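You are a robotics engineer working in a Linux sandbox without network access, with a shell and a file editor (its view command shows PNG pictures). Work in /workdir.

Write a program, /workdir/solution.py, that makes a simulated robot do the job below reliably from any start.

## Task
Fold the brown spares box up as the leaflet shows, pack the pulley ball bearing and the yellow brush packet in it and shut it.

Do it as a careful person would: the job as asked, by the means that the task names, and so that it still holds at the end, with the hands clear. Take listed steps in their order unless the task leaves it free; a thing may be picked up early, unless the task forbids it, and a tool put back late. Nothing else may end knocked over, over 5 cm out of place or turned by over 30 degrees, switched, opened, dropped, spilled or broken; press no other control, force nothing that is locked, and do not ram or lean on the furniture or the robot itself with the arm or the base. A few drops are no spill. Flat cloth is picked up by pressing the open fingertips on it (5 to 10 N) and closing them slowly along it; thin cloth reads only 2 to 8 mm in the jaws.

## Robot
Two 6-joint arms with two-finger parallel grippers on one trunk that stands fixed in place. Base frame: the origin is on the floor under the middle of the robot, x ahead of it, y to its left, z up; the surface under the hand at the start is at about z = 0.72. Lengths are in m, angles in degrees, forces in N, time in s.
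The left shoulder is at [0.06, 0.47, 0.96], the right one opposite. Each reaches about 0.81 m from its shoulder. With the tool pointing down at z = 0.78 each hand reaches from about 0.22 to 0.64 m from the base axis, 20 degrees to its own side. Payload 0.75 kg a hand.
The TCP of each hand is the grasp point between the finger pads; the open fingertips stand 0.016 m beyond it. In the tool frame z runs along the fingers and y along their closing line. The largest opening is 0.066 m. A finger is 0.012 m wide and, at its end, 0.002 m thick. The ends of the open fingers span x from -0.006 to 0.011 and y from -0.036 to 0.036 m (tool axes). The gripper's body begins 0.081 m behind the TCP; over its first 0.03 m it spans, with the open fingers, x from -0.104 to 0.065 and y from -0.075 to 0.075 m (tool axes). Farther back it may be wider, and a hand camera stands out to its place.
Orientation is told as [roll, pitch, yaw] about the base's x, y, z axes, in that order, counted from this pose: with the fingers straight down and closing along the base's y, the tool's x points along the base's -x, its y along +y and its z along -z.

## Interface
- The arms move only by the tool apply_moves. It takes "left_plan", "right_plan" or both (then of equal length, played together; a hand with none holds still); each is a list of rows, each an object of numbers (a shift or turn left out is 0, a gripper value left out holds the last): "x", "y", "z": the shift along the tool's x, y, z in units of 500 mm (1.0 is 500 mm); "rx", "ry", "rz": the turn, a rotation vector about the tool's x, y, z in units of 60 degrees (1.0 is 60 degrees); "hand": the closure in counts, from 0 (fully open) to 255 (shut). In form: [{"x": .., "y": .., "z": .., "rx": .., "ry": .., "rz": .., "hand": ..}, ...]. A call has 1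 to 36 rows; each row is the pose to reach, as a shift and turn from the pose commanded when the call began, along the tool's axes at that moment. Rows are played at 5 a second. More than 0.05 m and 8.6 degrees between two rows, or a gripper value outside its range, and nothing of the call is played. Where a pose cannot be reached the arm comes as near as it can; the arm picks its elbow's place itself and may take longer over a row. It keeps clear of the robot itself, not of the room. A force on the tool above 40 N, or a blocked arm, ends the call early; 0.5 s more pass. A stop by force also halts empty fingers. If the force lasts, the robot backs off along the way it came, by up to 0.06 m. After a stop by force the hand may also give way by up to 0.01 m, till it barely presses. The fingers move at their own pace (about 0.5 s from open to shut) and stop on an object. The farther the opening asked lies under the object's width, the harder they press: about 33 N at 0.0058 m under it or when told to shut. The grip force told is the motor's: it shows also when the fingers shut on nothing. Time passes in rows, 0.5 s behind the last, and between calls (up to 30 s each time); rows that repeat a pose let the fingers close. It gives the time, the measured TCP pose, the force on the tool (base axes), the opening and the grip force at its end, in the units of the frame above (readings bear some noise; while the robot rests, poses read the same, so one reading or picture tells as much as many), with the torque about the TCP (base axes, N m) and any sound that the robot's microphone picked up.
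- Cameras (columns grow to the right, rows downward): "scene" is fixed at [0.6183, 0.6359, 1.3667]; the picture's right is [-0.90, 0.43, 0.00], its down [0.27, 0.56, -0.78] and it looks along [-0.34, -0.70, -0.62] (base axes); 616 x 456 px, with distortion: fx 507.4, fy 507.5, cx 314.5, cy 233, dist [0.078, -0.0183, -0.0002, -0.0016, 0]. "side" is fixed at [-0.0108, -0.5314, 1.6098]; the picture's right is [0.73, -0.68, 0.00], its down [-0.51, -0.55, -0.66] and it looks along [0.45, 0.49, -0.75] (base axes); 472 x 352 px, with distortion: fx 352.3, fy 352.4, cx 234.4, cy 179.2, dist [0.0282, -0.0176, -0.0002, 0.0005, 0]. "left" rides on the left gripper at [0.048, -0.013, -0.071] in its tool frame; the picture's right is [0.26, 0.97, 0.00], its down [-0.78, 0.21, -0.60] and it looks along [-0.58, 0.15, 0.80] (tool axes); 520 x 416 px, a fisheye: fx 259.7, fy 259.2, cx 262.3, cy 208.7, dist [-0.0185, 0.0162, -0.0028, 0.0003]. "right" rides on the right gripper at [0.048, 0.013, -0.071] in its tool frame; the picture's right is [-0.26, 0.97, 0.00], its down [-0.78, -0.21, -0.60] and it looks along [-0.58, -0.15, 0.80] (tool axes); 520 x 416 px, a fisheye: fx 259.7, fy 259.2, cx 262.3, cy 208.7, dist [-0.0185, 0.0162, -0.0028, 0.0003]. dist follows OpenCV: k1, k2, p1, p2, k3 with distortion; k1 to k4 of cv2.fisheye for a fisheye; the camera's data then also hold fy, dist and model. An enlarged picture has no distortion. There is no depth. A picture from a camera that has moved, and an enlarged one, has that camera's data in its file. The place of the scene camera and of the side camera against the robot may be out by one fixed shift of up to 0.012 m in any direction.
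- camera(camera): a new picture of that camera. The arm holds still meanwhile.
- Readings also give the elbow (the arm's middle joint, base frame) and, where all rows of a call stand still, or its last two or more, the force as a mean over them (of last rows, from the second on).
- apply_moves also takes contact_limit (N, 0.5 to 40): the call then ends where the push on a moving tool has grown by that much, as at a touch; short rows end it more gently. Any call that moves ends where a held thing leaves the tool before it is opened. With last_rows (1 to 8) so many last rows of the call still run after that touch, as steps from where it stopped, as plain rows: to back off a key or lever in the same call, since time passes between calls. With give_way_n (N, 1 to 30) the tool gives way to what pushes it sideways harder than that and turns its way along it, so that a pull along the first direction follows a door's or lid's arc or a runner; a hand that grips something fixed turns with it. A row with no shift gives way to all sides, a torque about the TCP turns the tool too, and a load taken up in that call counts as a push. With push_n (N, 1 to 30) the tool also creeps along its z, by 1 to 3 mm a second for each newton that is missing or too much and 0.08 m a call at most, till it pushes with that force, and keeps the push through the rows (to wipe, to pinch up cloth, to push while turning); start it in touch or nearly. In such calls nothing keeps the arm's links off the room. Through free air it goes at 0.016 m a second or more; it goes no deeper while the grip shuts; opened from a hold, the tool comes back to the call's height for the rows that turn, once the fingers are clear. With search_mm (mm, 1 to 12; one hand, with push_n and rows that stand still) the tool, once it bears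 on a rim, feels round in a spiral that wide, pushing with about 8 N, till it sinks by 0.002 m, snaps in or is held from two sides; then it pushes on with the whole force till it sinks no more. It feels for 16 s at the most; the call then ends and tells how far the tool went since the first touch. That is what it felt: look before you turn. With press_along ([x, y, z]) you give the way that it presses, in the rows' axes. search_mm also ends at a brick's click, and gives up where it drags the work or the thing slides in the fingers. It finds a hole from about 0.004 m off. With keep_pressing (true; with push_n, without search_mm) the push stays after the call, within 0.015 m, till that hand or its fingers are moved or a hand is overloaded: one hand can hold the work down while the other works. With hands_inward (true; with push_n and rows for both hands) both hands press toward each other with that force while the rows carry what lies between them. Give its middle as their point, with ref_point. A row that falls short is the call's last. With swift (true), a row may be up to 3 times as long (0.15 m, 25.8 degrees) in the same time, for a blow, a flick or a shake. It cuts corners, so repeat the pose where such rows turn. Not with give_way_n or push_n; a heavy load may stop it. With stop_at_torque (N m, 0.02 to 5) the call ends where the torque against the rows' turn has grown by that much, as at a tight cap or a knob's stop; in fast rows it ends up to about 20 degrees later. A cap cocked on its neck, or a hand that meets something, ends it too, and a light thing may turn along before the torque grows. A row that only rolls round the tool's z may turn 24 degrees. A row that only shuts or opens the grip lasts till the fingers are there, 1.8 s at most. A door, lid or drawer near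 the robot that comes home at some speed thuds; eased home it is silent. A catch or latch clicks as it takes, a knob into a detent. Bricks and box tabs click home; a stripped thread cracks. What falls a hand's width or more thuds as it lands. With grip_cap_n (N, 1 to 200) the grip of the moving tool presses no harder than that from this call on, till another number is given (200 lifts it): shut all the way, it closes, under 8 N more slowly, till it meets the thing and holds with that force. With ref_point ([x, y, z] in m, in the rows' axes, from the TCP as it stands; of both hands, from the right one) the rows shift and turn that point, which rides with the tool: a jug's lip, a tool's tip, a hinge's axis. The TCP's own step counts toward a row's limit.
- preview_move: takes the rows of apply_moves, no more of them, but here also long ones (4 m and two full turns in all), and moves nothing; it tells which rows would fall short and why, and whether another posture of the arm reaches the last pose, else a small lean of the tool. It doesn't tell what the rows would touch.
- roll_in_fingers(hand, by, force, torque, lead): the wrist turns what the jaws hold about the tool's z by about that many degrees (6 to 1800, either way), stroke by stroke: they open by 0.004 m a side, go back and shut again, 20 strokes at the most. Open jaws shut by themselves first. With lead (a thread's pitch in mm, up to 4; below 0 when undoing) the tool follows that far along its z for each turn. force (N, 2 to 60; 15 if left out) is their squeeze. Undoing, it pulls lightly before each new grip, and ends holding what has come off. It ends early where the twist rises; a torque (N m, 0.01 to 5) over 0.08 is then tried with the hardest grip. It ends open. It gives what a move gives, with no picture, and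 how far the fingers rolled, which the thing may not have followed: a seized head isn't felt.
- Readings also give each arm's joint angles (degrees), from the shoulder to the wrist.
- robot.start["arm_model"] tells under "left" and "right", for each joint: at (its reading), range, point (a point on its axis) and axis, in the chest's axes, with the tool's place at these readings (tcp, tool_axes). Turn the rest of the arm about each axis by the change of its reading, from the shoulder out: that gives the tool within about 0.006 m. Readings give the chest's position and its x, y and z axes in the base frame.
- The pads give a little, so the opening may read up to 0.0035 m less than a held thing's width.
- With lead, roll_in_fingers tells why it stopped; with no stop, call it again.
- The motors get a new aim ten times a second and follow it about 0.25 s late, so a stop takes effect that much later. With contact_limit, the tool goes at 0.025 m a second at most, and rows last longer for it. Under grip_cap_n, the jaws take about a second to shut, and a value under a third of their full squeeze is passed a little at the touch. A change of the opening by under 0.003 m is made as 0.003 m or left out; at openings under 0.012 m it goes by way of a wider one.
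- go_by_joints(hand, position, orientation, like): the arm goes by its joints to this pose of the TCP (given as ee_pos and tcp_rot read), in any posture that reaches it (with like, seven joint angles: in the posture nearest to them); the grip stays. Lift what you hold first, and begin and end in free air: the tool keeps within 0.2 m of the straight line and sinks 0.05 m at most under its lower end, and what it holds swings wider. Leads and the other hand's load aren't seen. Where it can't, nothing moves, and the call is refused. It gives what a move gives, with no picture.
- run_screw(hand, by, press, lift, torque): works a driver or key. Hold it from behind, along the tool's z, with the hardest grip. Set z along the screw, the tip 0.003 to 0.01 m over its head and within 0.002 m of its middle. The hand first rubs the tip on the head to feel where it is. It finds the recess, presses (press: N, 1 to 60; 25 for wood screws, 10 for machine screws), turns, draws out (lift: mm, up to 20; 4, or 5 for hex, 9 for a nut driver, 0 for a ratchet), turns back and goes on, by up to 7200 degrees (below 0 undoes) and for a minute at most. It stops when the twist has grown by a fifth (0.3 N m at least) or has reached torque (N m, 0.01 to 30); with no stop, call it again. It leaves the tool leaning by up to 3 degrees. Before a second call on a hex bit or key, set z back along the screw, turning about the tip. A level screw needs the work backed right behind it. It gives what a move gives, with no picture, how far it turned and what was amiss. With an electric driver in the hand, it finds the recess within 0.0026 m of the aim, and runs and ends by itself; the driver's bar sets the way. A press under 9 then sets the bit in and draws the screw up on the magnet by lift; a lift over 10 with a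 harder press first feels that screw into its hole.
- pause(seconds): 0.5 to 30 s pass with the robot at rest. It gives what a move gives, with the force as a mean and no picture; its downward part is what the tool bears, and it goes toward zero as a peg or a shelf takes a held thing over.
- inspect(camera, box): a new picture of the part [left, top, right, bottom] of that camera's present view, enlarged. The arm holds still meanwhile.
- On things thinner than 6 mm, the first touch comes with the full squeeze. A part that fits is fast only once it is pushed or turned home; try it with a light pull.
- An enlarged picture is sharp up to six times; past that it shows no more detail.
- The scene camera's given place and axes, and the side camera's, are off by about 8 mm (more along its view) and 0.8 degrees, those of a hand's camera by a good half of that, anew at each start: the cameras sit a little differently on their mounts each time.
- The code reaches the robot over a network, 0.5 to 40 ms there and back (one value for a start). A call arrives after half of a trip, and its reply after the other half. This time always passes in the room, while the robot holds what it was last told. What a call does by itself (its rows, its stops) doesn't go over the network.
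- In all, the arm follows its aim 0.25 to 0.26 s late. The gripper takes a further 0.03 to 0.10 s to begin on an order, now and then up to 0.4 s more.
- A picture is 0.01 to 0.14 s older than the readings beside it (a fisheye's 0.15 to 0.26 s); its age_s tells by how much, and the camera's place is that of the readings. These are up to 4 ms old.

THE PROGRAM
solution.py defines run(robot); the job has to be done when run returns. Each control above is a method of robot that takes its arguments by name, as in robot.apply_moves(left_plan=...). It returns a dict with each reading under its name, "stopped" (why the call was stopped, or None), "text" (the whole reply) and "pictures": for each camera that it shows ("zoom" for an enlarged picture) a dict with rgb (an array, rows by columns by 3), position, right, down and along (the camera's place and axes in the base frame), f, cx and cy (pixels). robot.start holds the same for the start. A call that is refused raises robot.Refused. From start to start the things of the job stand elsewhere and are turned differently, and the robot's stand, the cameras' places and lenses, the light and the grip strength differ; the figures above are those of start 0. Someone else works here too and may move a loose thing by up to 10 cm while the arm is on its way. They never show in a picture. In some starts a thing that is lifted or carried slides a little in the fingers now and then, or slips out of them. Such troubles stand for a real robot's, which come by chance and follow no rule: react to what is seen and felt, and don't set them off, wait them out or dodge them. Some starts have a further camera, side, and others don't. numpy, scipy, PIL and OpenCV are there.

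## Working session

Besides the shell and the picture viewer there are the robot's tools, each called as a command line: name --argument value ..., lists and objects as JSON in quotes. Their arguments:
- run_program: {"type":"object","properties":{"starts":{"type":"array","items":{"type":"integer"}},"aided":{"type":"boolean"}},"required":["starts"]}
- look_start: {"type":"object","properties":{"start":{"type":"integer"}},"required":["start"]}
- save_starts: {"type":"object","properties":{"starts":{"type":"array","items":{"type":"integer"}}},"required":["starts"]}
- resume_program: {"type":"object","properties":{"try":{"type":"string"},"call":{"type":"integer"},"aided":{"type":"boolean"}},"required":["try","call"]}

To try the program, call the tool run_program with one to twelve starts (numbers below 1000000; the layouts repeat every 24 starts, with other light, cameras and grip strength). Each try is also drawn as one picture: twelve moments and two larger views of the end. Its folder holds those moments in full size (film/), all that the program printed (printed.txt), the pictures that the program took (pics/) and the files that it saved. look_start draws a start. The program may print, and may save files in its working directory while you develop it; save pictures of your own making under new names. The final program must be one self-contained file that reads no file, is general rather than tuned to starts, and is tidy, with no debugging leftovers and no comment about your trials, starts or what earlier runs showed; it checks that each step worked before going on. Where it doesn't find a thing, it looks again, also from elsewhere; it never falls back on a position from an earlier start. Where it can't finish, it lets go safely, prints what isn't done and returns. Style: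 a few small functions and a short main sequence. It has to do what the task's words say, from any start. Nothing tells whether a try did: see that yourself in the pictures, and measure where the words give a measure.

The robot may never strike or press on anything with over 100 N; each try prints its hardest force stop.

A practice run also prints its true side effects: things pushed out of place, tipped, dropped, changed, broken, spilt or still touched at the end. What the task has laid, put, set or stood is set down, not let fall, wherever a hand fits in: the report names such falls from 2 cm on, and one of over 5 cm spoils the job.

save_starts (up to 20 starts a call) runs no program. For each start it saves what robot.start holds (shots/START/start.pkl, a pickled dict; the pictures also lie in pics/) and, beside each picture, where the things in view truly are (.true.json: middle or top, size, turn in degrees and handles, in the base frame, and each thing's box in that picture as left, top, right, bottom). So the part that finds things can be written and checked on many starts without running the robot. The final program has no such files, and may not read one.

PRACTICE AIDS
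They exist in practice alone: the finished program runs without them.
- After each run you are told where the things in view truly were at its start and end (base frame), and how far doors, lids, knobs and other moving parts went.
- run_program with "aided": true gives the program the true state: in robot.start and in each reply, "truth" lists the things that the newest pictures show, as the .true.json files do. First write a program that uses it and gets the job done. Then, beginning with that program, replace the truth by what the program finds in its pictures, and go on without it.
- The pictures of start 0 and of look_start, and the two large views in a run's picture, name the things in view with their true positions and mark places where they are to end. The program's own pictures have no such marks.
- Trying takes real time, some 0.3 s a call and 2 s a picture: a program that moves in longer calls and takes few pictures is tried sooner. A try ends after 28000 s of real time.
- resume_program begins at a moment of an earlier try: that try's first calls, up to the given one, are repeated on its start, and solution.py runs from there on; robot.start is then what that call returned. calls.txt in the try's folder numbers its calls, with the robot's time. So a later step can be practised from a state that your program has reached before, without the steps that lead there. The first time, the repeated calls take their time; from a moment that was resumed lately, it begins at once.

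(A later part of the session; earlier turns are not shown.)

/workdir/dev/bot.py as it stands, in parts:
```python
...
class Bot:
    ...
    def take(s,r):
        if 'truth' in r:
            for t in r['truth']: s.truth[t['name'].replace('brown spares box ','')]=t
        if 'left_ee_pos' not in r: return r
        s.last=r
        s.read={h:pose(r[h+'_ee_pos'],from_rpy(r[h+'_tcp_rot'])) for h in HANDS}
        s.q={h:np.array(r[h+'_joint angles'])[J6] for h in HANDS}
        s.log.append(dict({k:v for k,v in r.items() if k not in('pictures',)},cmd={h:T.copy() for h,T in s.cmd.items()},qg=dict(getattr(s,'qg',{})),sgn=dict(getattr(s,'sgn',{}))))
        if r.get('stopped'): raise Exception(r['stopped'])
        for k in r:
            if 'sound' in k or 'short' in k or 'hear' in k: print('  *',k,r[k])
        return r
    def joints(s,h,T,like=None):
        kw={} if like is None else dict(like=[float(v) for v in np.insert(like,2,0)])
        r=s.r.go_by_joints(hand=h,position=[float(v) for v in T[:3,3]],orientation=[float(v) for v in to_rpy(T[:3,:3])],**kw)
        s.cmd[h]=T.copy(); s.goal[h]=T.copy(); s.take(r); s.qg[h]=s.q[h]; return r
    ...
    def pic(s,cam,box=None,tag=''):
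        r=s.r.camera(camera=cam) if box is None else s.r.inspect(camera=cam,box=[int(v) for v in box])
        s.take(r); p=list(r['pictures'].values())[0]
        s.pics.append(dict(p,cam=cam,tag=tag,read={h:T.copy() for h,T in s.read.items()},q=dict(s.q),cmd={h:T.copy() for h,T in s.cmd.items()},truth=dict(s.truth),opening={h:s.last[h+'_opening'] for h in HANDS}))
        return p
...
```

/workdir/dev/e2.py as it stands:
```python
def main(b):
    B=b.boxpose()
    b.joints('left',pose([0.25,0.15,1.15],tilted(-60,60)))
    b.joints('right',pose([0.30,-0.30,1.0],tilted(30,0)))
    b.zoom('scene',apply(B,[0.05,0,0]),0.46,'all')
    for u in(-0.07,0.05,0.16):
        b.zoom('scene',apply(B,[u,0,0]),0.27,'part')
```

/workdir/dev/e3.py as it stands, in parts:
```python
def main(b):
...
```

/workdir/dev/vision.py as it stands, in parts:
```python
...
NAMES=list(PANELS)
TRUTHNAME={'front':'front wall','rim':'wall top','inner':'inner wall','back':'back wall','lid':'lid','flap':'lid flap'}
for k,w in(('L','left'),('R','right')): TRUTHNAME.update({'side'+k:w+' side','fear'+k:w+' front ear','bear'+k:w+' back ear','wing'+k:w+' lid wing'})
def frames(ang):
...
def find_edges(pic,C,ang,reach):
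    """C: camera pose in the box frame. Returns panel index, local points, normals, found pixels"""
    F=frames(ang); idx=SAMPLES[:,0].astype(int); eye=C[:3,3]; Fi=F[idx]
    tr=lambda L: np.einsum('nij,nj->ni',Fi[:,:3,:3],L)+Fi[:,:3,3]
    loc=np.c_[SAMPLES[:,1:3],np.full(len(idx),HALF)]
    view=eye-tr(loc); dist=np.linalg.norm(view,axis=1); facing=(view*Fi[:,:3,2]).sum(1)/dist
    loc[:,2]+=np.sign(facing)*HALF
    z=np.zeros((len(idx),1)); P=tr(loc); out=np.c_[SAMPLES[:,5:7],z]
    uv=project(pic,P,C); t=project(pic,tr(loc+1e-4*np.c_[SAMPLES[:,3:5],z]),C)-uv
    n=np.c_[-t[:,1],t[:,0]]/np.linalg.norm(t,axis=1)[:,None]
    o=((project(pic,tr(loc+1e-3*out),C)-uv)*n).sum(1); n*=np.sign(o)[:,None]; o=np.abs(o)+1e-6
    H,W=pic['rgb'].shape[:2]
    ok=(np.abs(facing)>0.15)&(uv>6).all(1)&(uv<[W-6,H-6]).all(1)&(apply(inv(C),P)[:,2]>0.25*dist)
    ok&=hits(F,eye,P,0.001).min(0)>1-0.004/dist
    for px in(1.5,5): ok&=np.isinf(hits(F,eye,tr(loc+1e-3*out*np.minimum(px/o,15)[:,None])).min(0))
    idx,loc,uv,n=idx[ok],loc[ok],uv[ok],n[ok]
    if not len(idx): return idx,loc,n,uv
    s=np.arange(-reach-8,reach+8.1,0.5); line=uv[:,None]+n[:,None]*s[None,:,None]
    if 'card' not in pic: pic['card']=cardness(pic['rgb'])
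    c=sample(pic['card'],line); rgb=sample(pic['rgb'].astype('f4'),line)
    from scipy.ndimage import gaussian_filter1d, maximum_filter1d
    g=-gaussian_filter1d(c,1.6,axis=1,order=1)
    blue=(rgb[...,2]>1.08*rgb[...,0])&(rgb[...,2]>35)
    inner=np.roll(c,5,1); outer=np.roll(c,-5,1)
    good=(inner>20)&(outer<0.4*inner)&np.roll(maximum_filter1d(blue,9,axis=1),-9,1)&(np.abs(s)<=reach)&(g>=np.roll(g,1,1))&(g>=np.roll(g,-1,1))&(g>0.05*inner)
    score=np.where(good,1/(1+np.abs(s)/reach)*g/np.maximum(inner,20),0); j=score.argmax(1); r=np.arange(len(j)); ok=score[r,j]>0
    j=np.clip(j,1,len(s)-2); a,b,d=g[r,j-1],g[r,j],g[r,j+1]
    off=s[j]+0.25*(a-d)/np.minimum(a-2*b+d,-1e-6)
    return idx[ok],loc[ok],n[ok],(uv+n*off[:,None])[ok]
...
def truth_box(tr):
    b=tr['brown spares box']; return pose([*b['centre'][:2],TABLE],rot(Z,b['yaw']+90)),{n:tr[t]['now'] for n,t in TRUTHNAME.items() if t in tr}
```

View /tmp/m.png

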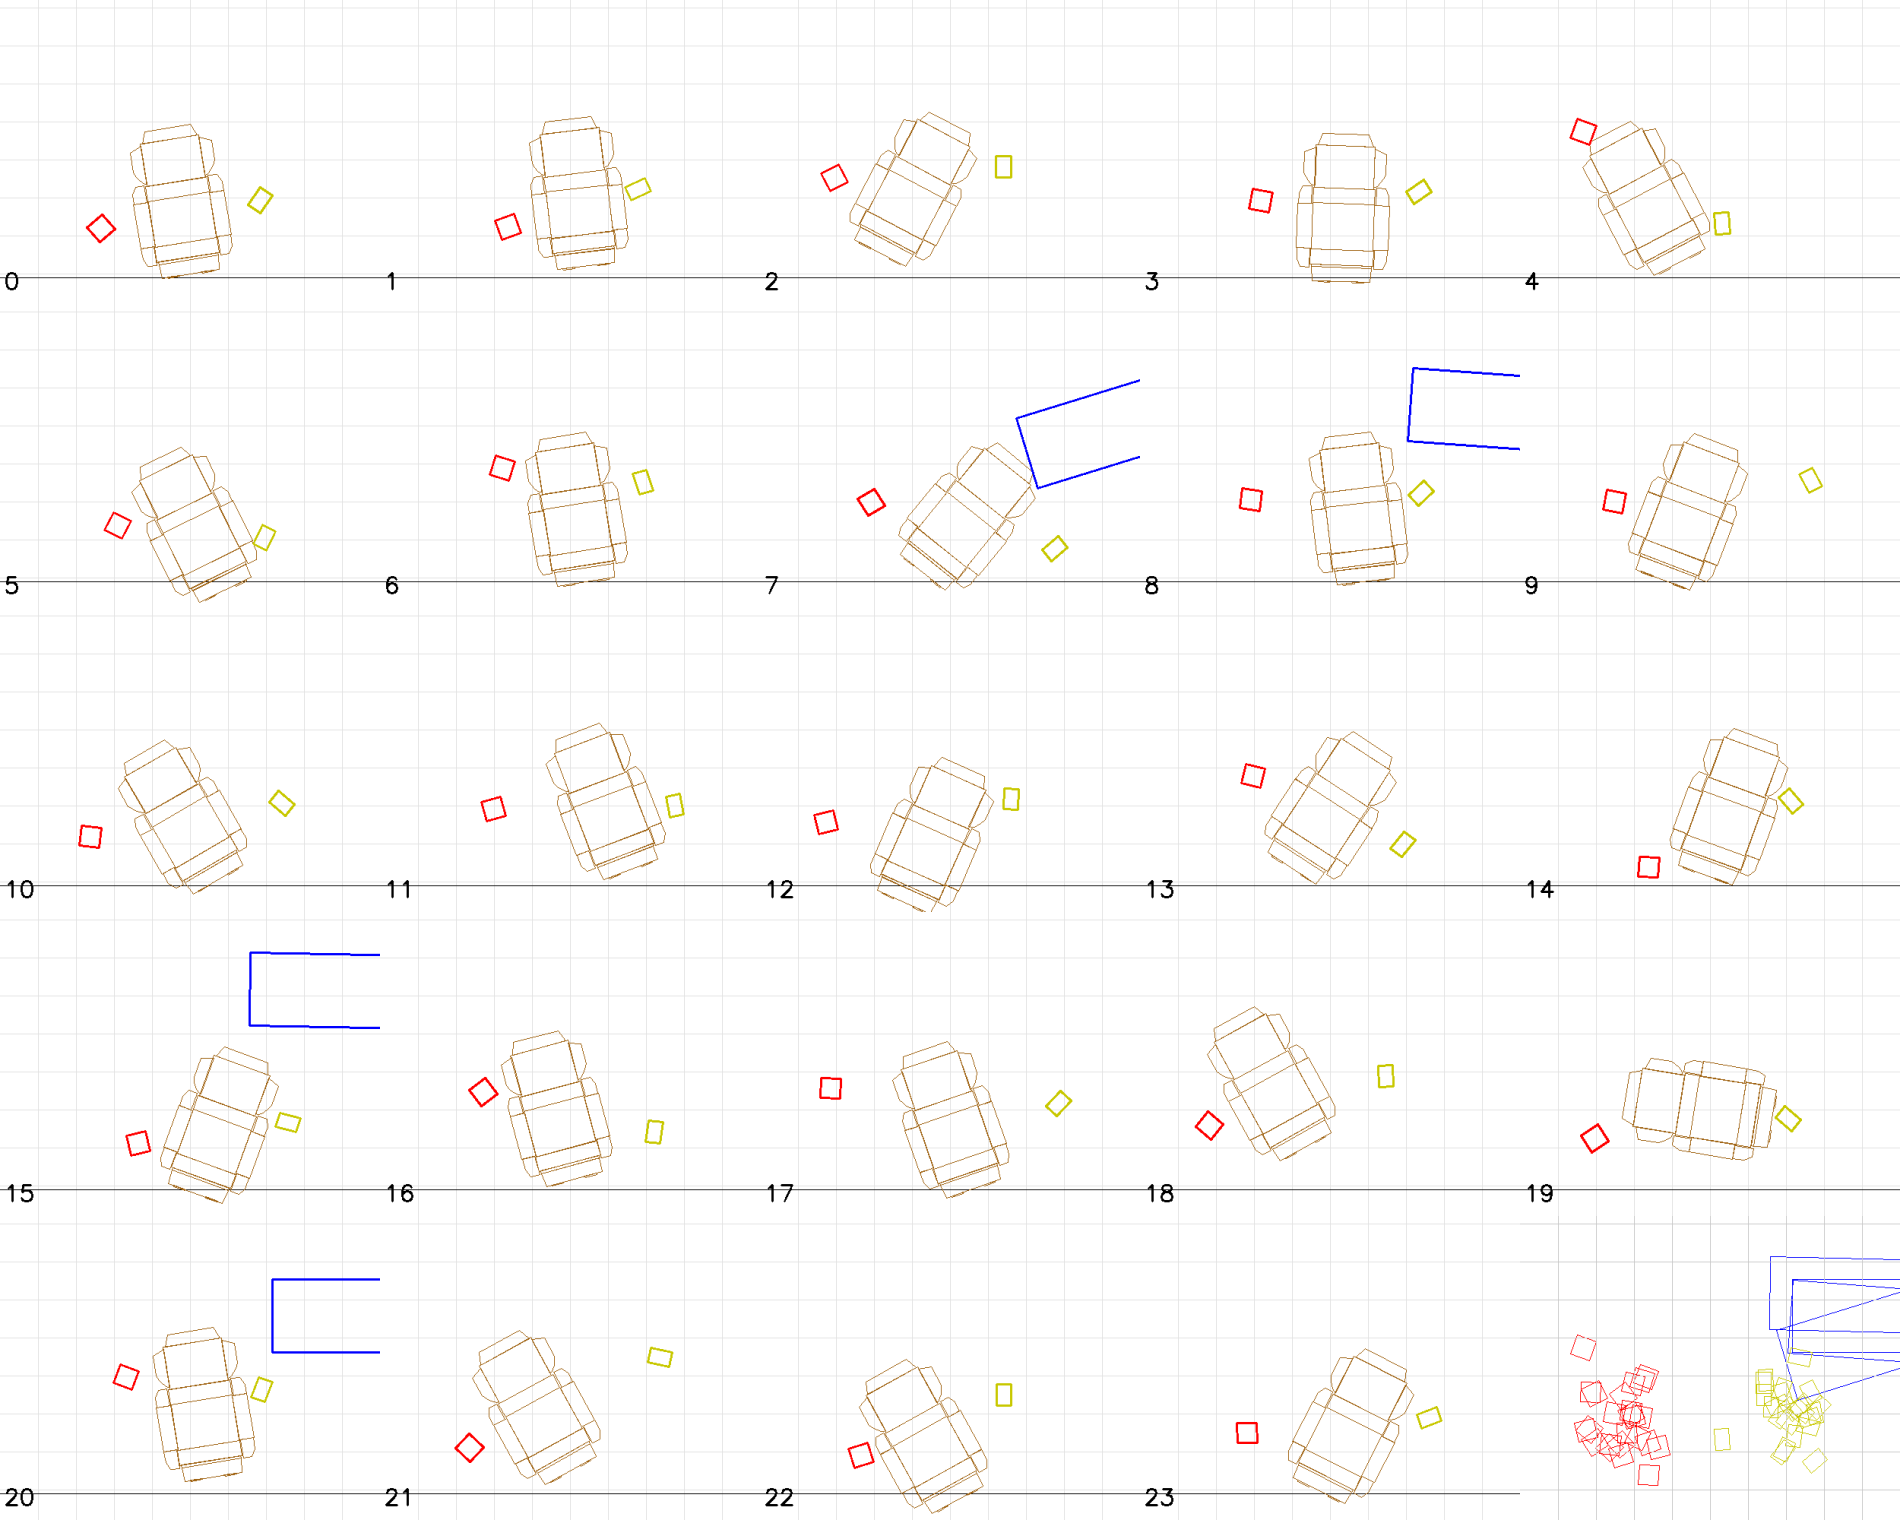

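```bash
cd /workdir; mkdir -p src old; mv dev/core.py dev/bot.py dev/vision.py dev/e1.py dev/e2.py dev/e3.py old/; sed -i 's#/workdir/dev/{f}#/workdir/old/{f}#' dev/off.py; mv dev/off.py old/off.py
cat > src/a_geom.py <<'E'
"""Fold the spares box as the leaflet shows, pack the bearing and the packet, shut the lid.

Lengths are in mm, angles in degrees, forces in N; poses are 4x4 matrices.
The box frame has its origin on the table under the middle of the floor panel,
x towards the lid and y to the left.
"""
import cv2
import numpy as np
from scipy.ndimage import gaussian_filter1d, maximum_filter1d
from scipy.optimize import least_squares
from scipy.spatial.transform import Rotation

X, Y, Z = np.eye(3)
DOWN = np.diag([-1.0, 1.0, -1.0])
TABLE = 720.0


class Trouble(Exception):
    """A step did not go as planned."""


# ---------------------------------------------------------------- geometry

def unit(v):
    return np.asarray(v, float) / np.linalg.norm(v)


def rot(axis, angle=1.0):
    return cv2.Rodrigues(np.asarray(axis, float) * np.radians(angle))[0]


def rotvec(R):
    return np.degrees(Rotation.from_matrix(R).as_rotvec())


def pose(position=(0, 0, 0), R=np.eye(3)):
    T = np.eye(4)
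    T[:3, :3], T[:3, 3] = R, position
    return T


def inv(T):
    return pose(-T[:3, :3].T @ T[:3, 3], T[:3, :3].T)


def apply(T, points):
    return np.asarray(points, float) @ T[:3, :3].T + T[:3, 3]


def about(point, axis, angle):
    R = rot(axis, angle)
    return pose(point - R @ point, R)


def nudged(T, d):
    """T shifted by d[:3] and turned about its own origin by the rotation vector d[3:]."""
    return pose(T[:3, 3] + d[:3], rot(d[3:]) @ T[:3, :3])


def gap(A, B):
    """The nudge that takes A to B."""
    return np.r_[B[:3, 3] - A[:3, 3], rotvec(B[:3, :3] @ A[:3, :3].T)]


def on_table(x, y, heading):
    return pose([x, y, TABLE], rot(Z, heading))


def from_axes(position_m, axes):
    U, _, V = np.linalg.svd(np.array(axes).T)
    return pose(1000 * np.array(position_m), U @ V)


def leaning(towards, tilt, spin=0):
    """Tool orientation with the hand leaning by tilt towards a heading.

    With spin 0 or 180 the jaws close along that heading, with 90 or -90 across it."""
    return rot(Z, towards) @ rot(Y, tilt) @ rot(Z, spin - 90) @ DOWN


def arc(radius, angle):
    return radius * np.cos(np.radians(angle)), radius * np.sin(np.radians(angle))


E
cat > src/b_arm.py <<'E'
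# ---------------------------------------------------------------- arms

JOINTS = [0, 1, 3, 4, 5, 6]                           # the third reading is a dummy
STIFFNESS = np.array([45, 265, 227, 50, 90, 10.0])    # N m / rad
FRICTION = np.array([0.1, 0.7, 0.42, 0.15, 0.22, 0.18])  # lag of a moving joint, degrees
SAG = np.array([0, 2.3, 1.85, 0, 0, 0]) / 1000        # degrees per mm of lever to the wrist
WIDE = 66.0
FINGERTIP = np.array([2.0, 0, 16])
NO_FORCE = np.zeros(3)


class Arm:
    """One arm: its kinematics, its calibration and what it was last told."""

    def __init__(self, start, name):
        model = start["arm_model"][name]
        chest = from_axes(start["chest position"], start["chest axes"])
        self.name = name
        self.zero = np.array(model["at"])[JOINTS]
        self.limits = np.array(model["range"])[JOINTS].T
        self.points = apply(chest, 1000 * np.array(model["point"])[JOINTS])
        self.axes = [chest[:3, :3] @ unit(model["axis"][j]) for j in JOINTS]
        self.tool = chest @ from_axes(model["tcp"], model["tool_axes"])
        self.offset = np.zeros(6)      # true joint angles less their readings
        self.mount = np.eye(4)         # true camera pose in the frame of the reported one
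        self.read(start)
        self.camera = inv(self.reported) @ camera_pose(start["pictures"][name])
        self.reset(self.reported)

    def chain(self, q):
        """Tool pose, and point and axis of each joint, at the angles q."""
        T, points, axes = np.eye(4), [], []
        for point, axis, turn in zip(self.points, self.axes, q - self.zero):
            points.append(apply(T, point))
            axes.append(T[:3, :3] @ axis)
            T = T @ about(point, axis, turn)
        return T @ self.tool, np.array(points), np.array(axes)

    def forward(self, q):
        return self.chain(np.asarray(q, float))[0]

    def solve(self, T, q):
        """Joint angles for the pose T, found from the guess q, and the miss in mm."""
        weight = np.array([1, 1, 1, 3.5, 3.5, 3.5])
        for _ in range(50):
            F, points, axes = self.chain(q)
            miss = gap(F, T) * weight
            if np.linalg.norm(miss) < 0.02:
                break
            J = np.c_[np.radians(np.cross(axes, F[:3, 3] - points)), axes] * weight
            step = np.linalg.solve(J @ J.T + 0.003 * np.eye(6), J @ miss)
            q = np.clip(q + step * min(1, 20 / np.abs(step).max()), *self.limits)
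        return q, np.linalg.norm(miss)

    def posture(self, T):
        """The least twisted joint angles that reach T, or None."""
        found = [self.solve(T, np.array([50.0, 35, 85, roll, pitch, spin]))
                 for roll, pitch in ((0, 45), (80, 45), (-80, 45), (0, -45)) for spin in (-90, 90)]
        found = [q for q, miss in found if miss < 0.5]
        return min(found, key=lambda q: 1.3 * abs(q[3]) + 0.3 * abs(q[5]) + 60 * (q[4] < 0), default=None)

    def read(self, reply):
        R = Rotation.from_euler("xyz", reply[self.name + "_tcp_rot"], degrees=True).as_matrix()
        self.reported = pose(1000 * np.array(reply[self.name + "_ee_pos"]), R @ DOWN)
        self.angles = np.array(reply[self.name + "_joint angles"])[JOINTS]
        self.opening = 1000 * reply[self.name + "_opening"]

    @property
    def pose(self):
        """Where the tool truly is."""
        return self.forward(self.angles + self.offset)

    def reset(self, sent):
        """Start planning afresh from the readings; sent is the pose that the motors hold."""
        self.sent, self.goal_q, self.goal = sent, self.angles + self.offset, self.pose
        self.drift, self.bias, self.force, self.jaws = np.zeros(6), np.zeros(6), NO_FORCE, self.opening

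    def command(self, q, force):
        """The pose to send so that the soft joints come to q while the fingertips exert force."""
        self.drift = np.clip(self.drift + (q - self.goal_q) / 0.12, -1, 1)
        self.goal_q, self.force = q, force
        self.goal, points, axes = self.chain(q)
        torque = np.cross(axes, apply(self.goal, FINGERTIP) - points) @ force / 1000
        sag = SAG * (np.cross(axes, points[4] - points) @ -Z)
        give = np.degrees(torque / STIFFNESS) + FRICTION * self.drift - sag
        return self.forward(q - self.offset + self.bias + give)

    def line(self, targets, force=NO_FORCE, step=20, turn=6, least=1):
        """Commands for straight moves through the targets, with the force ramped over the first."""
        commands = []
        for target in np.reshape(targets, (-1, 4, 4)):
            begin, force_before = self.goal, self.force
            d = gap(begin, target)
            n = int(max(least, np.ceil(np.linalg.norm(d[:3]) / step), np.ceil(np.linalg.norm(d[3:]) / turn)))
            for share in np.arange(1, n + 1) / n:
                q, miss = self.solve(nudged(begin, d * share), self.goal_q)
                if miss > 4:
                    raise Trouble(f"the {self.name} arm cannot reach {target[:3, 3].round()}")
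                commands.append(self.command(q, force_before + (force - force_before) * share))
        return commands

    def swing(self, q):
        """Commands for a move through free air, straight in the joints."""
        if q is None:
            raise Trouble(f"the {self.name} arm cannot reach its place")
        self.bias = np.zeros(6)
        begin, share = self.goal_q, np.linspace(0, 1, 9)
        path = [self.forward(begin + (q - begin) * s) for s in share]
        steps = np.array([gap(a, b) for a, b in zip(path, path[1:])]).reshape(-1, 2, 3)
        n = int(1 + max(8 * (np.linalg.norm(steps, axis=2) / [30, 6.5]).max(), np.abs(q - begin).max() / 10))
        return [self.command(begin + (q - begin) * (i + 1) / n, NO_FORCE) for i in range(n)]


class Hands:
    """The two arms and the calls that move them."""

    def __init__(self, robot):
        self.robot = robot
        self.left, self.right = self.arms = Arm(robot.start, "left"), Arm(robot.start, "right")

    def take(self, reply):
        for arm in self.arms:
            arm.read(reply)
        return reply

    def jump(self, arm, q):
        """Go to the joint angles q with the robot's own planner; this also fixes the commanded pose."""
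        T = arm.forward(q - arm.offset)
        rpy = Rotation.from_matrix(T[:3, :3] @ DOWN).as_euler("xyz", degrees=True)
        self.take(self.robot.go_by_joints(hand=arm.name, position=(T[:3, 3] / 1000).tolist(),
                                          orientation=rpy.tolist(), like=np.insert(q, 2, 0).tolist()))
        arm.reset(T)

    def play(self, commands, **options):
        """Play lists of commanded poses, given per arm, together."""
        length = max(map(len, commands.values()))
        for first in range(0, length, 36):
            plans, ends = {}, {}
            for arm, poses in commands.items():
                part = [poses[min(i, len(poses) - 1)] for i in range(first, min(first + 36, length))]
                steps = [gap(np.eye(4), inv(arm.sent) @ T) / [500, 500, 500, 60, 60, 60] for T in part]
                closure = float(np.clip(255 * (1 - arm.jaws / WIDE), 0, 255))
                plans[arm.name + "_plan"] = [dict(zip(("x", "y", "z", "rx", "ry", "rz"), s.tolist()), hand=closure)
                                             for s in steps]
                ends[arm] = part[-1]
            reply = self.take(self.robot.apply_moves(**plans, **options))
            for arm in commands:
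                arm.sent = ends[arm]
            if reply["stopped"]:
                for arm in commands:
                    arm.reset(arm.reported)
                raise Trouble(reply["stopped"])
        return reply

    def move(self, arm, targets, force=NO_FORCE, **pace):
        return self.play({arm: arm.line(targets, np.asarray(force, float), **pace)})

    def grip(self, arm, opening, cap=200):
        arm.jaws = opening
        self.play({arm: [arm.sent] * 4}, grip_cap_n=cap)
        return arm.opening

    def settle(self, arm, within=0.8, tries=3):
        """Take out what is left of the gap between a free hand and its goal."""
        for _ in range(tries):
            if np.linalg.norm(apply(arm.goal, FINGERTIP) - apply(arm.pose, FINGERTIP)) < within:
                break
            error = arm.goal_q - arm.angles - arm.offset
            error[np.abs(error) < 0.07] = 0
            turning = error * arm.drift < 0
            arm.bias += np.where(turning, 0, 0.8 * error)
            arm.drift = np.where(turning, np.sign(error), arm.drift)
            self.play({arm: [arm.command(arm.goal_q, arm.force)] * 2})

    def picture(self, arm):
        """A picture from the hand's camera and the true pose of that camera."""
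        picture = self.take(self.robot.camera(camera=arm.name))["pictures"][arm.name]
        q = arm.solve(camera_pose(picture) @ inv(arm.camera), arm.angles)[0]
        return dict(picture, q=q, pose=arm.forward(q + arm.offset) @ arm.camera @ arm.mount)


def fingertip_at(point, R, finger=0, opening=0):
    """Tool pose that puts a fingertip at point; finger is +1 or -1 for one jaw, 0 for the middle."""
    return pose(point - R @ (FINGERTIP + finger * opening / 2 * Y), R)


E
cat > src/c_vision.py <<'E'
# ---------------------------------------------------------------- the blank

HALF = 1.5   # half the card's thickness, and the height of the creases


def panel_table():
    """name: (parent, a point on the crease, crease axis, convex outline when flat)."""
    def across(u0, v0, u1, v1):
        return [(u0, v0), (u0, -v0), (u1, -v1), (u1, v1)]

    panels = {
        "floor": (None, (0, 0), X, across(-61.5, 81.5, 61.5, 81.5)),
        "front": ("floor", (-61.5, 0), Y, across(-100.6, 82.9, -61.5, 82.9)),
        "rim": ("front", (-100.6, 0), Y, across(-107.4, 79, -100.6, 79)),
        "inner": ("rim", (-107.4, 0), Y, across(-144, 75.8, -107.4, 78.6)),
        "back": ("floor", (61.5, 0), -Y, across(61.5, 81.5, 100.6, 81.5)),
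        "lid": ("back", (100.6, 0), -Y, across(100.6, 78.2, 213.5, 78.2)),
        "flap": ("lid", (213.5, 0), -Y, across(213.5, 72.7, 244.5, 60.8))}
    for s, side in ((1, "left "), (-1, "right ")):
        for name, parent, (u, v), axis, outline in (
                ("side", "floor", (0, 81.5), s * X, [(-58.5, 120.6), (-58.5, 81.5), (58.5, 81.5), (58.5, 120.6)]),
                ("front ear", side + "side", (-58.2, 0), Y,
                 [(-108.2, 108.4), (-108.2, 84.8), (-58.2, 84.8), (-58.2, 118.7), (-88.1, 118.7)]),
                ("back ear", side + "side", (58.2, 0), -Y,
                 [(58.2, 119), (58.2, 85.3), (104.2, 85.3), (104.2, 109), (84.3, 119)]),
                ("wing", "lid", (0, 77), s * X, [(106.6, 77), (207, 77), (194.9, 108.6), (140.8, 108.6),
                                                 (128.7, 102.3), (118.7, 95.7), (111.8, 89.4), (107.8, 83.5)]),
                ("tab", "inner", (0, 0), Y, [(-146.8, 60.3), (-146.8, 29.5), (-144, 27.5), (-144, 62.1)])):
            panels[side + name] = (parent, (u, s * v), axis, [(a, s * b) for a, b in outline[::s]])
    return panels


PANELS = panel_table()


def panel_frames(angles):
    """Pose of every panel in the box frame, for crease angles given by name."""
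    frames = {None: np.eye(4)}
    for name, (parent, point, axis, _) in PANELS.items():
        angle = angles.get(name, 0)
        frames[name] = frames[parent] @ about(np.array([*point, HALF]), axis, angle) if angle else frames[parent]
    return np.array([frames[name] for name in PANELS])


def outlines():
    """Points along the outlines (panel, place, direction, outward normal) and each panel's half planes."""
    samples, planes = [], []
    for index, (_, _, _, outline) in enumerate(PANELS.values()):
        corners = np.array(outline)
        edges = np.roll(corners, -1, 0) - corners
        lengths = np.linalg.norm(edges, axis=1)
        along = edges / lengths[:, None]
        outward = np.c_[along[:, 1], -along[:, 0]]
        planes.append((outward, (outward * corners).sum(1)))
        for corner, edge, count, a, o in zip(corners, edges, (lengths / 5).astype(int), along, outward):
            samples += [[index, *(corner + edge * (k + 0.5) / count), HALF, *a, 0, *o, 0] for k in range(count)]
    samples = np.array(samples)
    return samples[:, 0].astype(int), samples[:, 1:4], samples[:, 4:7], samples[:, 7:], planes


OWNER, SPOTS, ALONG, OUTWARD, PLANES = outlines()


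def placed(frames, points):
    return np.einsum("nij,nj->ni", frames[:, :3, :3], points) + frames[:, :3, 3]


def first_hit(frames, eye, points, grow=0.0):
    """The share of the way from eye to each point at which the ray first meets card (inf if never)."""
    share = np.full(len(points), np.inf)
    for frame, (normals, limits) in zip(frames, PLANES):
        local = inv(frame)
        origin = apply(local, eye)
        rays = apply(local, points) - origin
        t = (HALF + np.sign(origin[2] - HALF) * HALF - origin[2]) / (rays[:, 2] + 1e-9)
        inside = ((origin[:2] + t[:, None] * rays[:, :2]) @ normals.T <= limits + grow).all(1)
        share = np.where(inside & (t > 0), np.minimum(share, t), share)
    return share


# ---------------------------------------------------------------- pictures

def camera_pose(picture):
    return from_axes(picture["position"], [picture["right"], picture["down"], picture["along"]])


def project(picture, camera, points):
    """Pixels of points in a hand camera's fisheye picture."""
    p = apply(inv(camera), points)
    radius = np.hypot(p[..., 0], p[..., 1]) + 1e-9
    theta = np.arctan2(radius, p[..., 2])
    scale = theta * np.polyval([*picture["dist"][::-1], 1], theta ** 2) / radius
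    return p[..., :2] * scale[..., None] * [picture["f"], picture["fy"]] + [picture["cx"], picture["cy"]]


def sample(image, pixels):
    return cv2.remap(image, pixels[..., 0].astype("f4"), pixels[..., 1].astype("f4"), cv2.INTER_LINEAR)


def cardness(rgb):
    """An image that is bright on card and about zero on the blue table, lit or shaded."""
    red, blue = rgb[..., 0].astype("f4"), rgb[..., 2].astype("f4")
    table = (blue > 1.15 * red) & (blue > 50)
    return red - (np.median(red[table] / blue[table]) if table.sum() > 200 else 0.7) * blue


def find_edges(picture, camera, angles, reach):
    """Match outline points to edges in the picture: their panels, places, pixel normals and pixels."""
    all_frames = panel_frames(angles)
    frames, eye, spots = all_frames[OWNER], camera[:3, 3], SPOTS.copy()
    view = eye - placed(frames, spots)
    distance = np.linalg.norm(view, axis=1)
    facing = (view * frames[:, :3, 2]).sum(1) / distance
    spots[:, 2] += np.sign(facing) * HALF
    points = placed(frames, spots)
    pixels = project(picture, camera, points)
    tangent = project(picture, camera, placed(frames, spots + 0.1 * ALONG)) - pixels
    normal = np.c_[-tangent[:, 1], tangent[:, 0]] / np.linalg.norm(tangent, axis=1)[:, None]
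    per_mm = ((project(picture, camera, placed(frames, spots + OUTWARD)) - pixels) * normal).sum(1)
    normal *= np.sign(per_mm)[:, None]
    ok = (np.abs(facing) > 0.15) & (pixels > 6).all(1) & (pixels < np.array(picture["rgb"].shape[1::-1]) - 6).all(1)
    ok &= first_hit(all_frames, eye, points, 1) > 1 - 4 / distance
    for px in (1.5, 5):
        beyond = spots + OUTWARD * np.minimum(px / (np.abs(per_mm) + 1e-6), 15)[:, None]
        ok &= np.isinf(first_hit(all_frames, eye, placed(frames, beyond)))
    owner, spots, pixels, normal = OWNER[ok], spots[ok], pixels[ok], normal[ok]
    if not ok.any():
        return owner, spots, normal, pixels
    s = np.arange(-reach - 8, reach + 8.1, 0.5)
    lines = pixels[:, None] + normal[:, None] * s[:, None]
    if "card" not in picture:
        picture["card"] = cardness(picture["rgb"])
    card, rgb = sample(picture["card"], lines), sample(picture["rgb"].astype("f4"), lines)
    slope = -gaussian_filter1d(card, 1.6, axis=1, order=1)
    blue = (rgb[..., 2] > 1.08 * rgb[..., 0]) & (rgb[..., 2] > 35)
    inside, outside = np.roll(card, 5, 1), np.roll(card, -5, 1)
    good = (inside > 20) & (outside < 0.4 * inside) & np.roll(maximum_filter1d(blue, 9, axis=1), -9, 1)
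    good &= (np.abs(s) <= reach) & (slope == maximum_filter1d(slope, 3, axis=1)) & (slope > 0.05 * inside)
    score = np.where(good, slope / np.maximum(inside, 20) / (1 + np.abs(s) / reach), 0)
    rows, best = np.arange(len(score)), np.clip(score.argmax(1), 1, len(s) - 2)
    a, b, c = (slope[rows, best + k] for k in (-1, 0, 1))
    shift = s[best] + 0.25 * (a - c) / np.minimum(a - 2 * b + c, -1e-6)
    ok = score[rows, best] > 0
    return owner[ok], spots[ok], normal[ok], (pixels + normal * shift[:, None])[ok]


def fit(picture, box, angles, loose={}, box_doubt=(3, 2), camera_doubt=(0.6, 0.2), reaches=(12, 7, 4)):
    """Fit the box's place, the camera's pose and the loose creases (name: doubt) to a picture."""
    doubt = np.r_[np.repeat(box_doubt, (2, 1)), np.repeat(camera_doubt, 3), list(loose.values())]

    def state(x):
        d = x * doubt
        moved = nudged(box, np.r_[d[:2], 0, 0, 0, d[2]])
        changed = {name: angles.get(name, 0) + turn for name, turn in zip(loose, d[9:])}
        return moved, inv(moved) @ nudged(picture["pose"], d[3:9]), {**angles, **changed}

    def misses(x):
        _, camera, now = state(x)
        return ((project(picture, camera, placed(panel_frames(now)[owner], spots)) - pixels) * normal).sum(1)

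    x = np.zeros(len(doubt))
    for reach in reaches:
        owner, spots, normal, pixels = find_edges(picture, *state(x)[1:], reach)
        for scale in reach / np.array([3, 4.5, 6, 7.5]):
            miss = misses(x)
            J = np.array([(misses(x + 1e-3 * e) - miss) / 1e-3 for e in np.eye(len(x))])
            weight = 1 / (1 + (miss / scale) ** 2) ** 2 / (4 * scale ** 2 + 1)
            knowledge = (J * weight) @ J.T + np.eye(len(x))
            x = x - np.linalg.solve(knowledge, J @ (weight * miss) + x)
    good = np.abs(misses(x)) < 1
    moved, camera, now = state(x)
    left = np.sqrt(np.diag(np.linalg.inv(knowledge))) * doubt
    return dict(box=moved, camera=camera, angles=now, doubt=dict(zip(loose, left[9:])), box_doubt=left[:3],
                points=placed(panel_frames(now)[owner], spots)[good], owner=owner[good], normal=normal[good],
                pixels=pixels[good])


def calibrate(arms, shots, box):
    """Find joint offsets, camera mounts and the box's place from (arm, picture, fit) of the flat blank."""
    doubt = np.r_[np.tile([1, 1, 1, 2.5, 2.5, 2.5, 4, 4, 4, 0.6, 0.6, 0.6], 2), 30, 30, 10]

    def install(x):
        d = x * doubt
        for arm, part in zip(arms, (d[:12], d[12:24])):
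            arm.offset, arm.mount = part[:6], nudged(np.eye(4), part[6:])
        return nudged(box, np.r_[d[24:26], 0, 0, 0, d[26]])

    def misses(x):
        into_box = inv(install(x))
        for arm, picture, found in shots:
            camera = into_box @ arm.forward(picture["q"] + arm.offset) @ arm.camera @ arm.mount
            yield ((project(picture, camera, found["points"]) - found["pixels"]) * found["normal"]).sum(1)

    x = least_squares(lambda x: np.concatenate([m * 4 / np.sqrt(len(m)) for m in misses(x)] + [x]),
                      np.zeros(len(doubt)), method="lm", xtol=1e-3, ftol=1e-3).x
    spread = [np.sqrt(np.mean(m ** 2)) for m in misses(x)]
    return install(x), spread


E
cat > dev/off.py <<'E'
import sys,glob,os,pickle,json,time
for f in sorted(glob.glob('/workdir/src/[a-y]*.py'))+['/workdir/dev/dbg.py']: exec(compile(open(f).read(),f,'exec'))
def rundir(n=-1): return sorted(glob.glob('/workdir/runs/*'))[n] if n<0 else glob.glob('/workdir/runs/%03d_*'%n)[0]
def load(n=-1): return pickle.load(open(rundir(n)+'/data.pkl','rb'))
def start(s): return pickle.load(open(f'/workdir/shots/{s}/start.pkl','rb'))
def sheet(ims,cols=3,w=600,out='/tmp/m.png'):
    ims=[cv2.resize(i,(w,int(w*i.shape[0]/i.shape[1])),interpolation=cv2.INTER_AREA if i.shape[1]>w else cv2.INTER_CUBIC) for i in ims]; h=max(i.shape[0] for i in ims)
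    M=np.zeros((h*((len(ims)+cols-1)//cols),w*cols,3),'u1')
    for k,i in enumerate(ims): M[k//cols*h:k//cols*h+i.shape[0],k%cols*w:k%cols*w+w]=i
    cv2.imwrite(out,M[...,::-1])
def overlay(pic,C,ang,f=None,k=2):
    im=cv2.resize(pic['rgb'],None,fx=k,fy=k,interpolation=cv2.INTER_CUBIC); F=panel_frames(ang)
    for u in anyproject(pic,C,placed(F[OWNER],SPOTS)): cv2.circle(im,tuple(((u+.5)*k).astype(int).clip(-9999,9999).tolist()),1,(255,255,255),-1)
    if f:
        for u in f['pixels']: cv2.circle(im,tuple(((u+.5)*k).astype(int).tolist()),2,(0,255,0),-1)
    return im
E
cat > dev/dbg.py <<'E'
import pickle, json, time, contextlib, traceback
np.set_printoptions(suppress=True,linewidth=200)
TRUTHNAME={'front':'front wall','rim':'wall top','inner':'inner wall','back':'back wall','lid':'lid','flap':'lid flap'}
for w in('left ','right '): TRUTHNAME.update({w+'side':w+'side',w+'front ear':w+'front ear',w+'back ear':w+'back ear',w+'wing':w+'lid wing'})
def short(n): return ''.join(w[0] for w in n.split()).upper() if ' ' in n else n
def anyproject(p,T,P):
    if p.get('model')=='fisheye': return project(p,T,P)
    c=apply(inv(T),P); z=np.maximum(c[...,2],1); x,y=c[...,0]/z,c[...,1]/z
    if 'dist' in p:
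        k1,k2,p1,p2,k3=p['dist']; r2=np.minimum(x*x+y*y,2); g=1+k1*r2+k2*r2**2+k3*r2**3
        x,y = x*g+2*p1*x*y+p2*(r2+2*x*x), y*g+p1*(r2+2*y*y)+2*p2*x*y
    return np.stack([p['f']*x+p['cx'], p.get('fy',p['f'])*y+p['cy']],-1)
def truth_box(tr):
    b=tr['brown spares box']; return on_table(b['centre'][0]*1000,b['centre'][1]*1000,b['yaw']+90),{n:tr[t]['now'] for n,t in TRUTHNAME.items() if t in tr}
def xyh(B): return np.r_[B[:2,3],rotvec(B[:3,:3])[2]].round(1)
class Spy:
    """wraps the robot: keeps truth, pictures and a call count"""
    def __init__(s,robot):
        s.r=robot; s.start=robot.start; s.Refused=robot.Refused; s.truth={}; s.pics=[]; s.n=0; s.log=[]; s.hands=None; s.note(robot.start,'start',{}); s.marks={}
    def note(s,r,name,kw):
        for t in r.get('truth',[]): s.truth[t['name'].replace('brown spares box ','')]=t
        s.last=r if 'left_ee_pos' in r else s.last
        s.log.append(dict({k:v for k,v in r.items() if k not in('pictures','truth')},call=name))
        for k in r:
            if 'sound' in k or 'short' in k or 'hear' in k or 'micro' in k or (k=='stopped' and r[k]): print('  * call',s.n,k,r[k])
        if name in('camera','inspect'):
            for c,p in r['pictures'].items():
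                d=dict(p,cam=kw['camera'],n=s.n,truth=dict(s.truth),zoom=name=='inspect')
                if s.hands:
                    s.hands.take(r); d['tool']={a.name:a.pose for a in s.hands.arms}; d['opening']={a.name:a.opening for a in s.hands.arms}
                    for a in s.hands.arms:
                        if a.name==kw['camera'] and name=='camera':
                            d['q']=a.solve(camera_pose(p)@inv(a.camera),a.angles)[0]; d['pose']=a.forward(d['q']+a.offset)@a.camera@a.mount
                s.pics.append(d)
    def __getattr__(s,name):
        def call(**kw):
            r=getattr(s.r,name)(**kw); s.n+=1; s.note(r,name,kw); return r
        return call
    def zoom(s,cam,P,size):
        p=s.start['pictures'].get(cam) or s.first['pictures'].get(cam)
        if p is None: return
        T=camera_pose(p); c=anyproject(p,T,P); w=size*p['f']/np.linalg.norm(P-T[:3,3])/2; H,W=p['rgb'].shape[:2]; h=w*H/W
        c=np.clip(c,[w,h],[W-w,H-h]); s.inspect(camera=cam,box=[int(v) for v in(c[0]-w,c[1]-h,c[0]+w,c[1]+h)])
    def angles(s): return ' '.join('%s=%.0f'%(short(n),a) for n,a in truth_box(s.truth)[1].items() if abs(a)>=0.5) if s.truth else ''
    def state(s,arm,tag='',B=None):
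        R=np.eye(3) if B is None else B[:3,:3]
        e=R.T@(apply(arm.pose,FINGERTIP)-apply(arm.goal,FINGERTIP)); t=s.truth.get('brown spares box')
        print('#%d'%s.n,tag,arm.name[0],'err',e.round(1),'F',(R.T@s.last[arm.name+'_force']).round(0),'op %.1f'%arm.opening,s.angles(),'box',(xyh(truth_box(s.truth)[0]),t['tilt']) if t else '')
    def mark(s,name,**extra):
        s.marks[name]=pickle.dumps(dict(arms=[a.__dict__ for a in s.hands.arms],truth=s.truth,n=s.n,**extra)); print('MARK',name,'call',s.n)
def resume(robot,run,name):
    """state of an earlier run at a mark; use with resume_program"""
    import glob
    d=pickle.load(open(glob.glob('/workdir/runs/%03d_*'%run)[0]+'/data.pkl','rb')); m=pickle.loads(d['marks'][name])
    h=Hands.__new__(Hands); h.robot=robot; h.arms=[]
    for a in m['arms']:
        arm=Arm.__new__(Arm); arm.__dict__.update(a); h.arms.append(arm)
    h.left,h.right=h.arms; robot.hands=h; robot.first=d['start']; robot.truth={**m['truth'],**robot.truth}; robot.n=m['n']
    return h,m
E
cat > build.sh <<'E'
#!/bin/bash
# usage: build.sh exp.py  (experiment build: src/[a-y]* + dev/dbg.py + exp)
cd /workdir; cat src/[a-y]*.py dev/dbg.py "$@" > solution.py
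cat >> solution.py <<'F'
def run(robot):
    with open('log.txt','w') as f, contextlib.redirect_stdout(f):
        spy=Spy(robot); spy.first=robot.start; t0=time.time()
        try: main(spy)
        except Exception: traceback.print_exc(file=f)
        print('calls',spy.n,'real',round(time.time()-t0),'cpu',round(time.process_time()))
        pickle.dump(dict(log=spy.log,pics=spy.pics,start=spy.first,marks=spy.marks),open('data.pkl','wb'))
F
E
cat > /tmp/a.py <<'E'
exec(open('/workdir/dev/off.py').read())
st=start(3); L=Arm(st,'left'); R=Arm(st,'right')
print(L.pose.round(3),L.reported.round(3),L.camera.round(3),sep='\n')
q=np.array([50,35,85,30,45,20.]); print(L.forward(q).round(2),R.forward(q).round(2),sep='\n')
t=time.time(); print(L.posture(pose([360,0,760],leaning(100,40,0))),time.time()-t)
print(leaning(0,30,0).round(2))
print([(PLANES[i][0]@np.mean(p[3],0)<PLANES[i][1]).all() for i,p in enumerate(PANELS.values())])
E
python /tmp/a.py
```

```text
[[  -1.       0.005   -0.011  335.164]
 [   0.005    1.       0.015  110.127]
 [   0.011    0.015   -1.    1005.307]
 [   0.       0.       0.       1.   ]]
[[  -1.       0.005   -0.01   334.9  ]
 [   0.005    1.       0.014  109.9  ]
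 [   0.01     0.014   -1.    1005.8  ]
 [   0.       0.       0.       1.   ]]
[[  0.257  -0.776  -0.576  48.778]
 [  0.966   0.205   0.155 -12.755]
 [ -0.002  -0.596   0.803 -71.478]
 [  0.      0.      0.      1.   ]]
[[ -0.98   0.18  -0.07 354.26]
 [  0.19   0.87  -0.46   9.44]
 [ -0.02  -0.47  -0.88 844.94]
 [  0.     0.     0.     1.  ]]
[[ -0.98  -0.18  -0.07 354.28]
 [ -0.19   0.87   0.46  -9.64]
 [ -0.02   0.47  -0.88 844.91]
 [  0.     0.     0.     1.  ]]
[51.04128908 42.49503484 96.91971563 77.0873704  18.64921581 -9.40350456] 0.025506973266601562
[[-0.    0.87 -0.5 ]
 [ 1.    0.    0.  ]
 [ 0.   -0.5  -0.87]]
[np.True_, np.True_, np.True_, np.True_, np.True_, np.True_, np.True_, np.True_, np.True_, np.True_, np.True_, np.True_, np.True_, np.True_, np.True_, np.True_, np.True_]
```

```bash
cd /workdir; cat > /tmp/a.py <<'E'
exec(open('/workdir/dev/off.py').read())
st=start(3); A=Arm(st,'right'); pic=st['pictures']['right']; rng=np.random.default_rng(0)
doubt=np.r_[1,1,1,2.5,2.5,2.5,4,4,4,.6,.6,.6,30,30,10]
F=panel_frames({}); edge=np.isinf(first_hit(F,np.array([0,0,1e5]),SPOTS+2*OUTWARD))
boxes=[on_table(*b) for b in((350,0,0),(330,-80,-30),(400,120,25))]
hull=np.array([[x,y,z] for x in(-104,65) for y in(-75,75) for z in(-81,-130)]+[[0,36,16],[0,-36,16]])
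def cam(q,x,B):
    d=x*doubt; return inv(nudged(B,np.r_[d[12:14],0,0,0,d[14]]))@A.forward(q+d[:6])@A.camera@nudged(np.eye(4),d[6:12])
def info(q,B):
    C=cam(q,np.zeros(15),B); P=SPOTS[edge]; uv=project(pic,C,P); n=project(pic,C,P+OUTWARD[edge])-uv; n/=np.linalg.norm(n,axis=1)[:,None]
    ok=(uv>10).all(1)&(uv<[510,330]).all(1)
    J=np.array([((project(pic,cam(q,1e-3*e,B),P[ok])-uv[ok])*n[ok]).sum(1)/1e-3 for e in np.eye(15)])
    return J@J.T*16/max(ok.sum(),60),ok.sum()
cands=[]
while len(cands)<500:
    q=np.array([rng.uniform(35,75),rng.uniform(5,60),rng.uniform(45,125),rng.uniform(-70,70),rng.uniform(20,95),rng.uniform(-150,150)]).round(0)
    T,pts,_=A.chain(q); H=apply(T,hull)
    if H[:,2].min()<820 or T[2,3]>920 or H[:,0].min()<215 or H[:,1].max()>190 or ((H[:,0]>430)&(H[:,1]<-80)).any() or H[:,0].max()>530 or T[2,2]>-0.65: continue
    I=[info(q,B) for B in boxes]
    if min(i[1] for i in I)<95: continue
    cands.append((q,[i[0] for i in I]))
work=[q for q in(A.posture(pose([x,y,750],leaning(t,ti,s))) for x,y,t,ti,s in((360,-120,-90,30,0),(360,-60,-90,30,180),(360,0,-150,45,90),(300,-50,-90,5,0),(420,-80,-90,10,90),(360,-100,180,20,0),(500,-100,-90,30,0))) if q is not None]
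def tipJ(q,B):
    def f(x):
        d=x*doubt; return apply(inv(nudged(B,np.r_[d[12:14],0,0,0,d[14]]))@A.forward(q+d[:6]),[2,33,16])
    return np.array([(f(1e-3*e)-f(0*e))/1e-3 for e in np.eye(15)]).T
TJ=[np.vstack([tipJ(q,B) for q in work]) for B in boxes]
def score(S): return np.sqrt(np.mean([np.trace(J@np.linalg.solve(np.eye(15)+sum(cands[i][1][k] for i in S),J.T))/len(work) for k,J in enumerate(TJ)]))
for n in(5,6,8):
    S=list(range(n))
    for it in range(3):
        for j in range(n): S[j]=min((i for i in range(len(cands)) if i not in S or i==S[j]),key=lambda i:score(S[:j]+[i]+S[j+1:]))
    print(n,score(S))
    for i in sorted(S,key=lambda i:cands[i][0][5]): print('  ',cands[i][0].astype(int).tolist(),A.forward(cands[i][0])[:3,3].round(0),A.forward(cands[i][0])[:3,2].round(2))
E
time python /tmp/a.py
```

```text
5 0.8314871951972238
   [60, 24, 92, -34, 73, -111] [ 367. -152.  910.] [ 0.42 -0.34 -0.84]
   [65, 55, 45, -46, 90, 11] [423. -31. 894.] [ 0.6  -0.41 -0.68]
   [55, 27, 101, -38, 23, 19] [405. -61. 854.] [ 0.5   0.3  -0.81]
   [52, 56, 47, 31, 85, 79] [320.  29. 841.] [-0.47  0.23 -0.85]
   [43, 23, 114, 69, 32, 91] [332. -81. 844.] [-0.02  0.66 -0.75]
6 0.7204342617755531
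   [58, 57, 45, -28, 64, -103] [465.  20. 838.] [ 0.5   0.   -0.87]
   [47, 23, 111, 59, 20, -99] [357. -66. 849.] [ 0.16  0.61 -0.78]
   [44, 54, 49, 49, 87, 9] [352.  21. 891.] [-0.59  0.48 -0.65]
   [67, 31, 97, -67, 45, 16] [383. -43. 871.] [ 0.75  0.1  -0.65]
   [40, 20, 106, 22, 76, 30] [ 270. -199.  871.] [-0.49  0.06 -0.87]
   [62, 55, 45, -26, 78, 124] [411.   7. 851.] [ 0.4  -0.16 -0.9 ]
8 0.6066377720950723
   [58, 57, 45, -28, 64, -103] [465.  20. 838.] [ 0.5   0.   -0.87]
   [47, 23, 111, 59, 20, -99] [357. -66. 849.] [ 0.16  0.61 -0.78]
   [44, 54, 49, 49, 87, 9] [352.  21. 891.] [-0.59  0.48 -0.65]
   [52, 47, 68, 33, 91, 34] [256. -42. 844.] [-0.66  0.04 -0.75]
   [63, 53, 51, -44, 84, 46] [434. -41. 877.] [ 0.58 -0.38 -0.72]
   [43, 23, 114, 69, 32, 91] [332. -81. 844.] [-0.02  0.66 -0.75]
   [56, 16, 124, -64, 35, 96] [ 369. -197.  844.] [ 0.61 -0.01 -0.79]
   [62, 55, 45, -26, 78, 124] [411.   7. 851.] [ 0.4  -0.16 -0.9 ]
real	0m16.842s
user	0m16.958s
sys	0m0.068s
```

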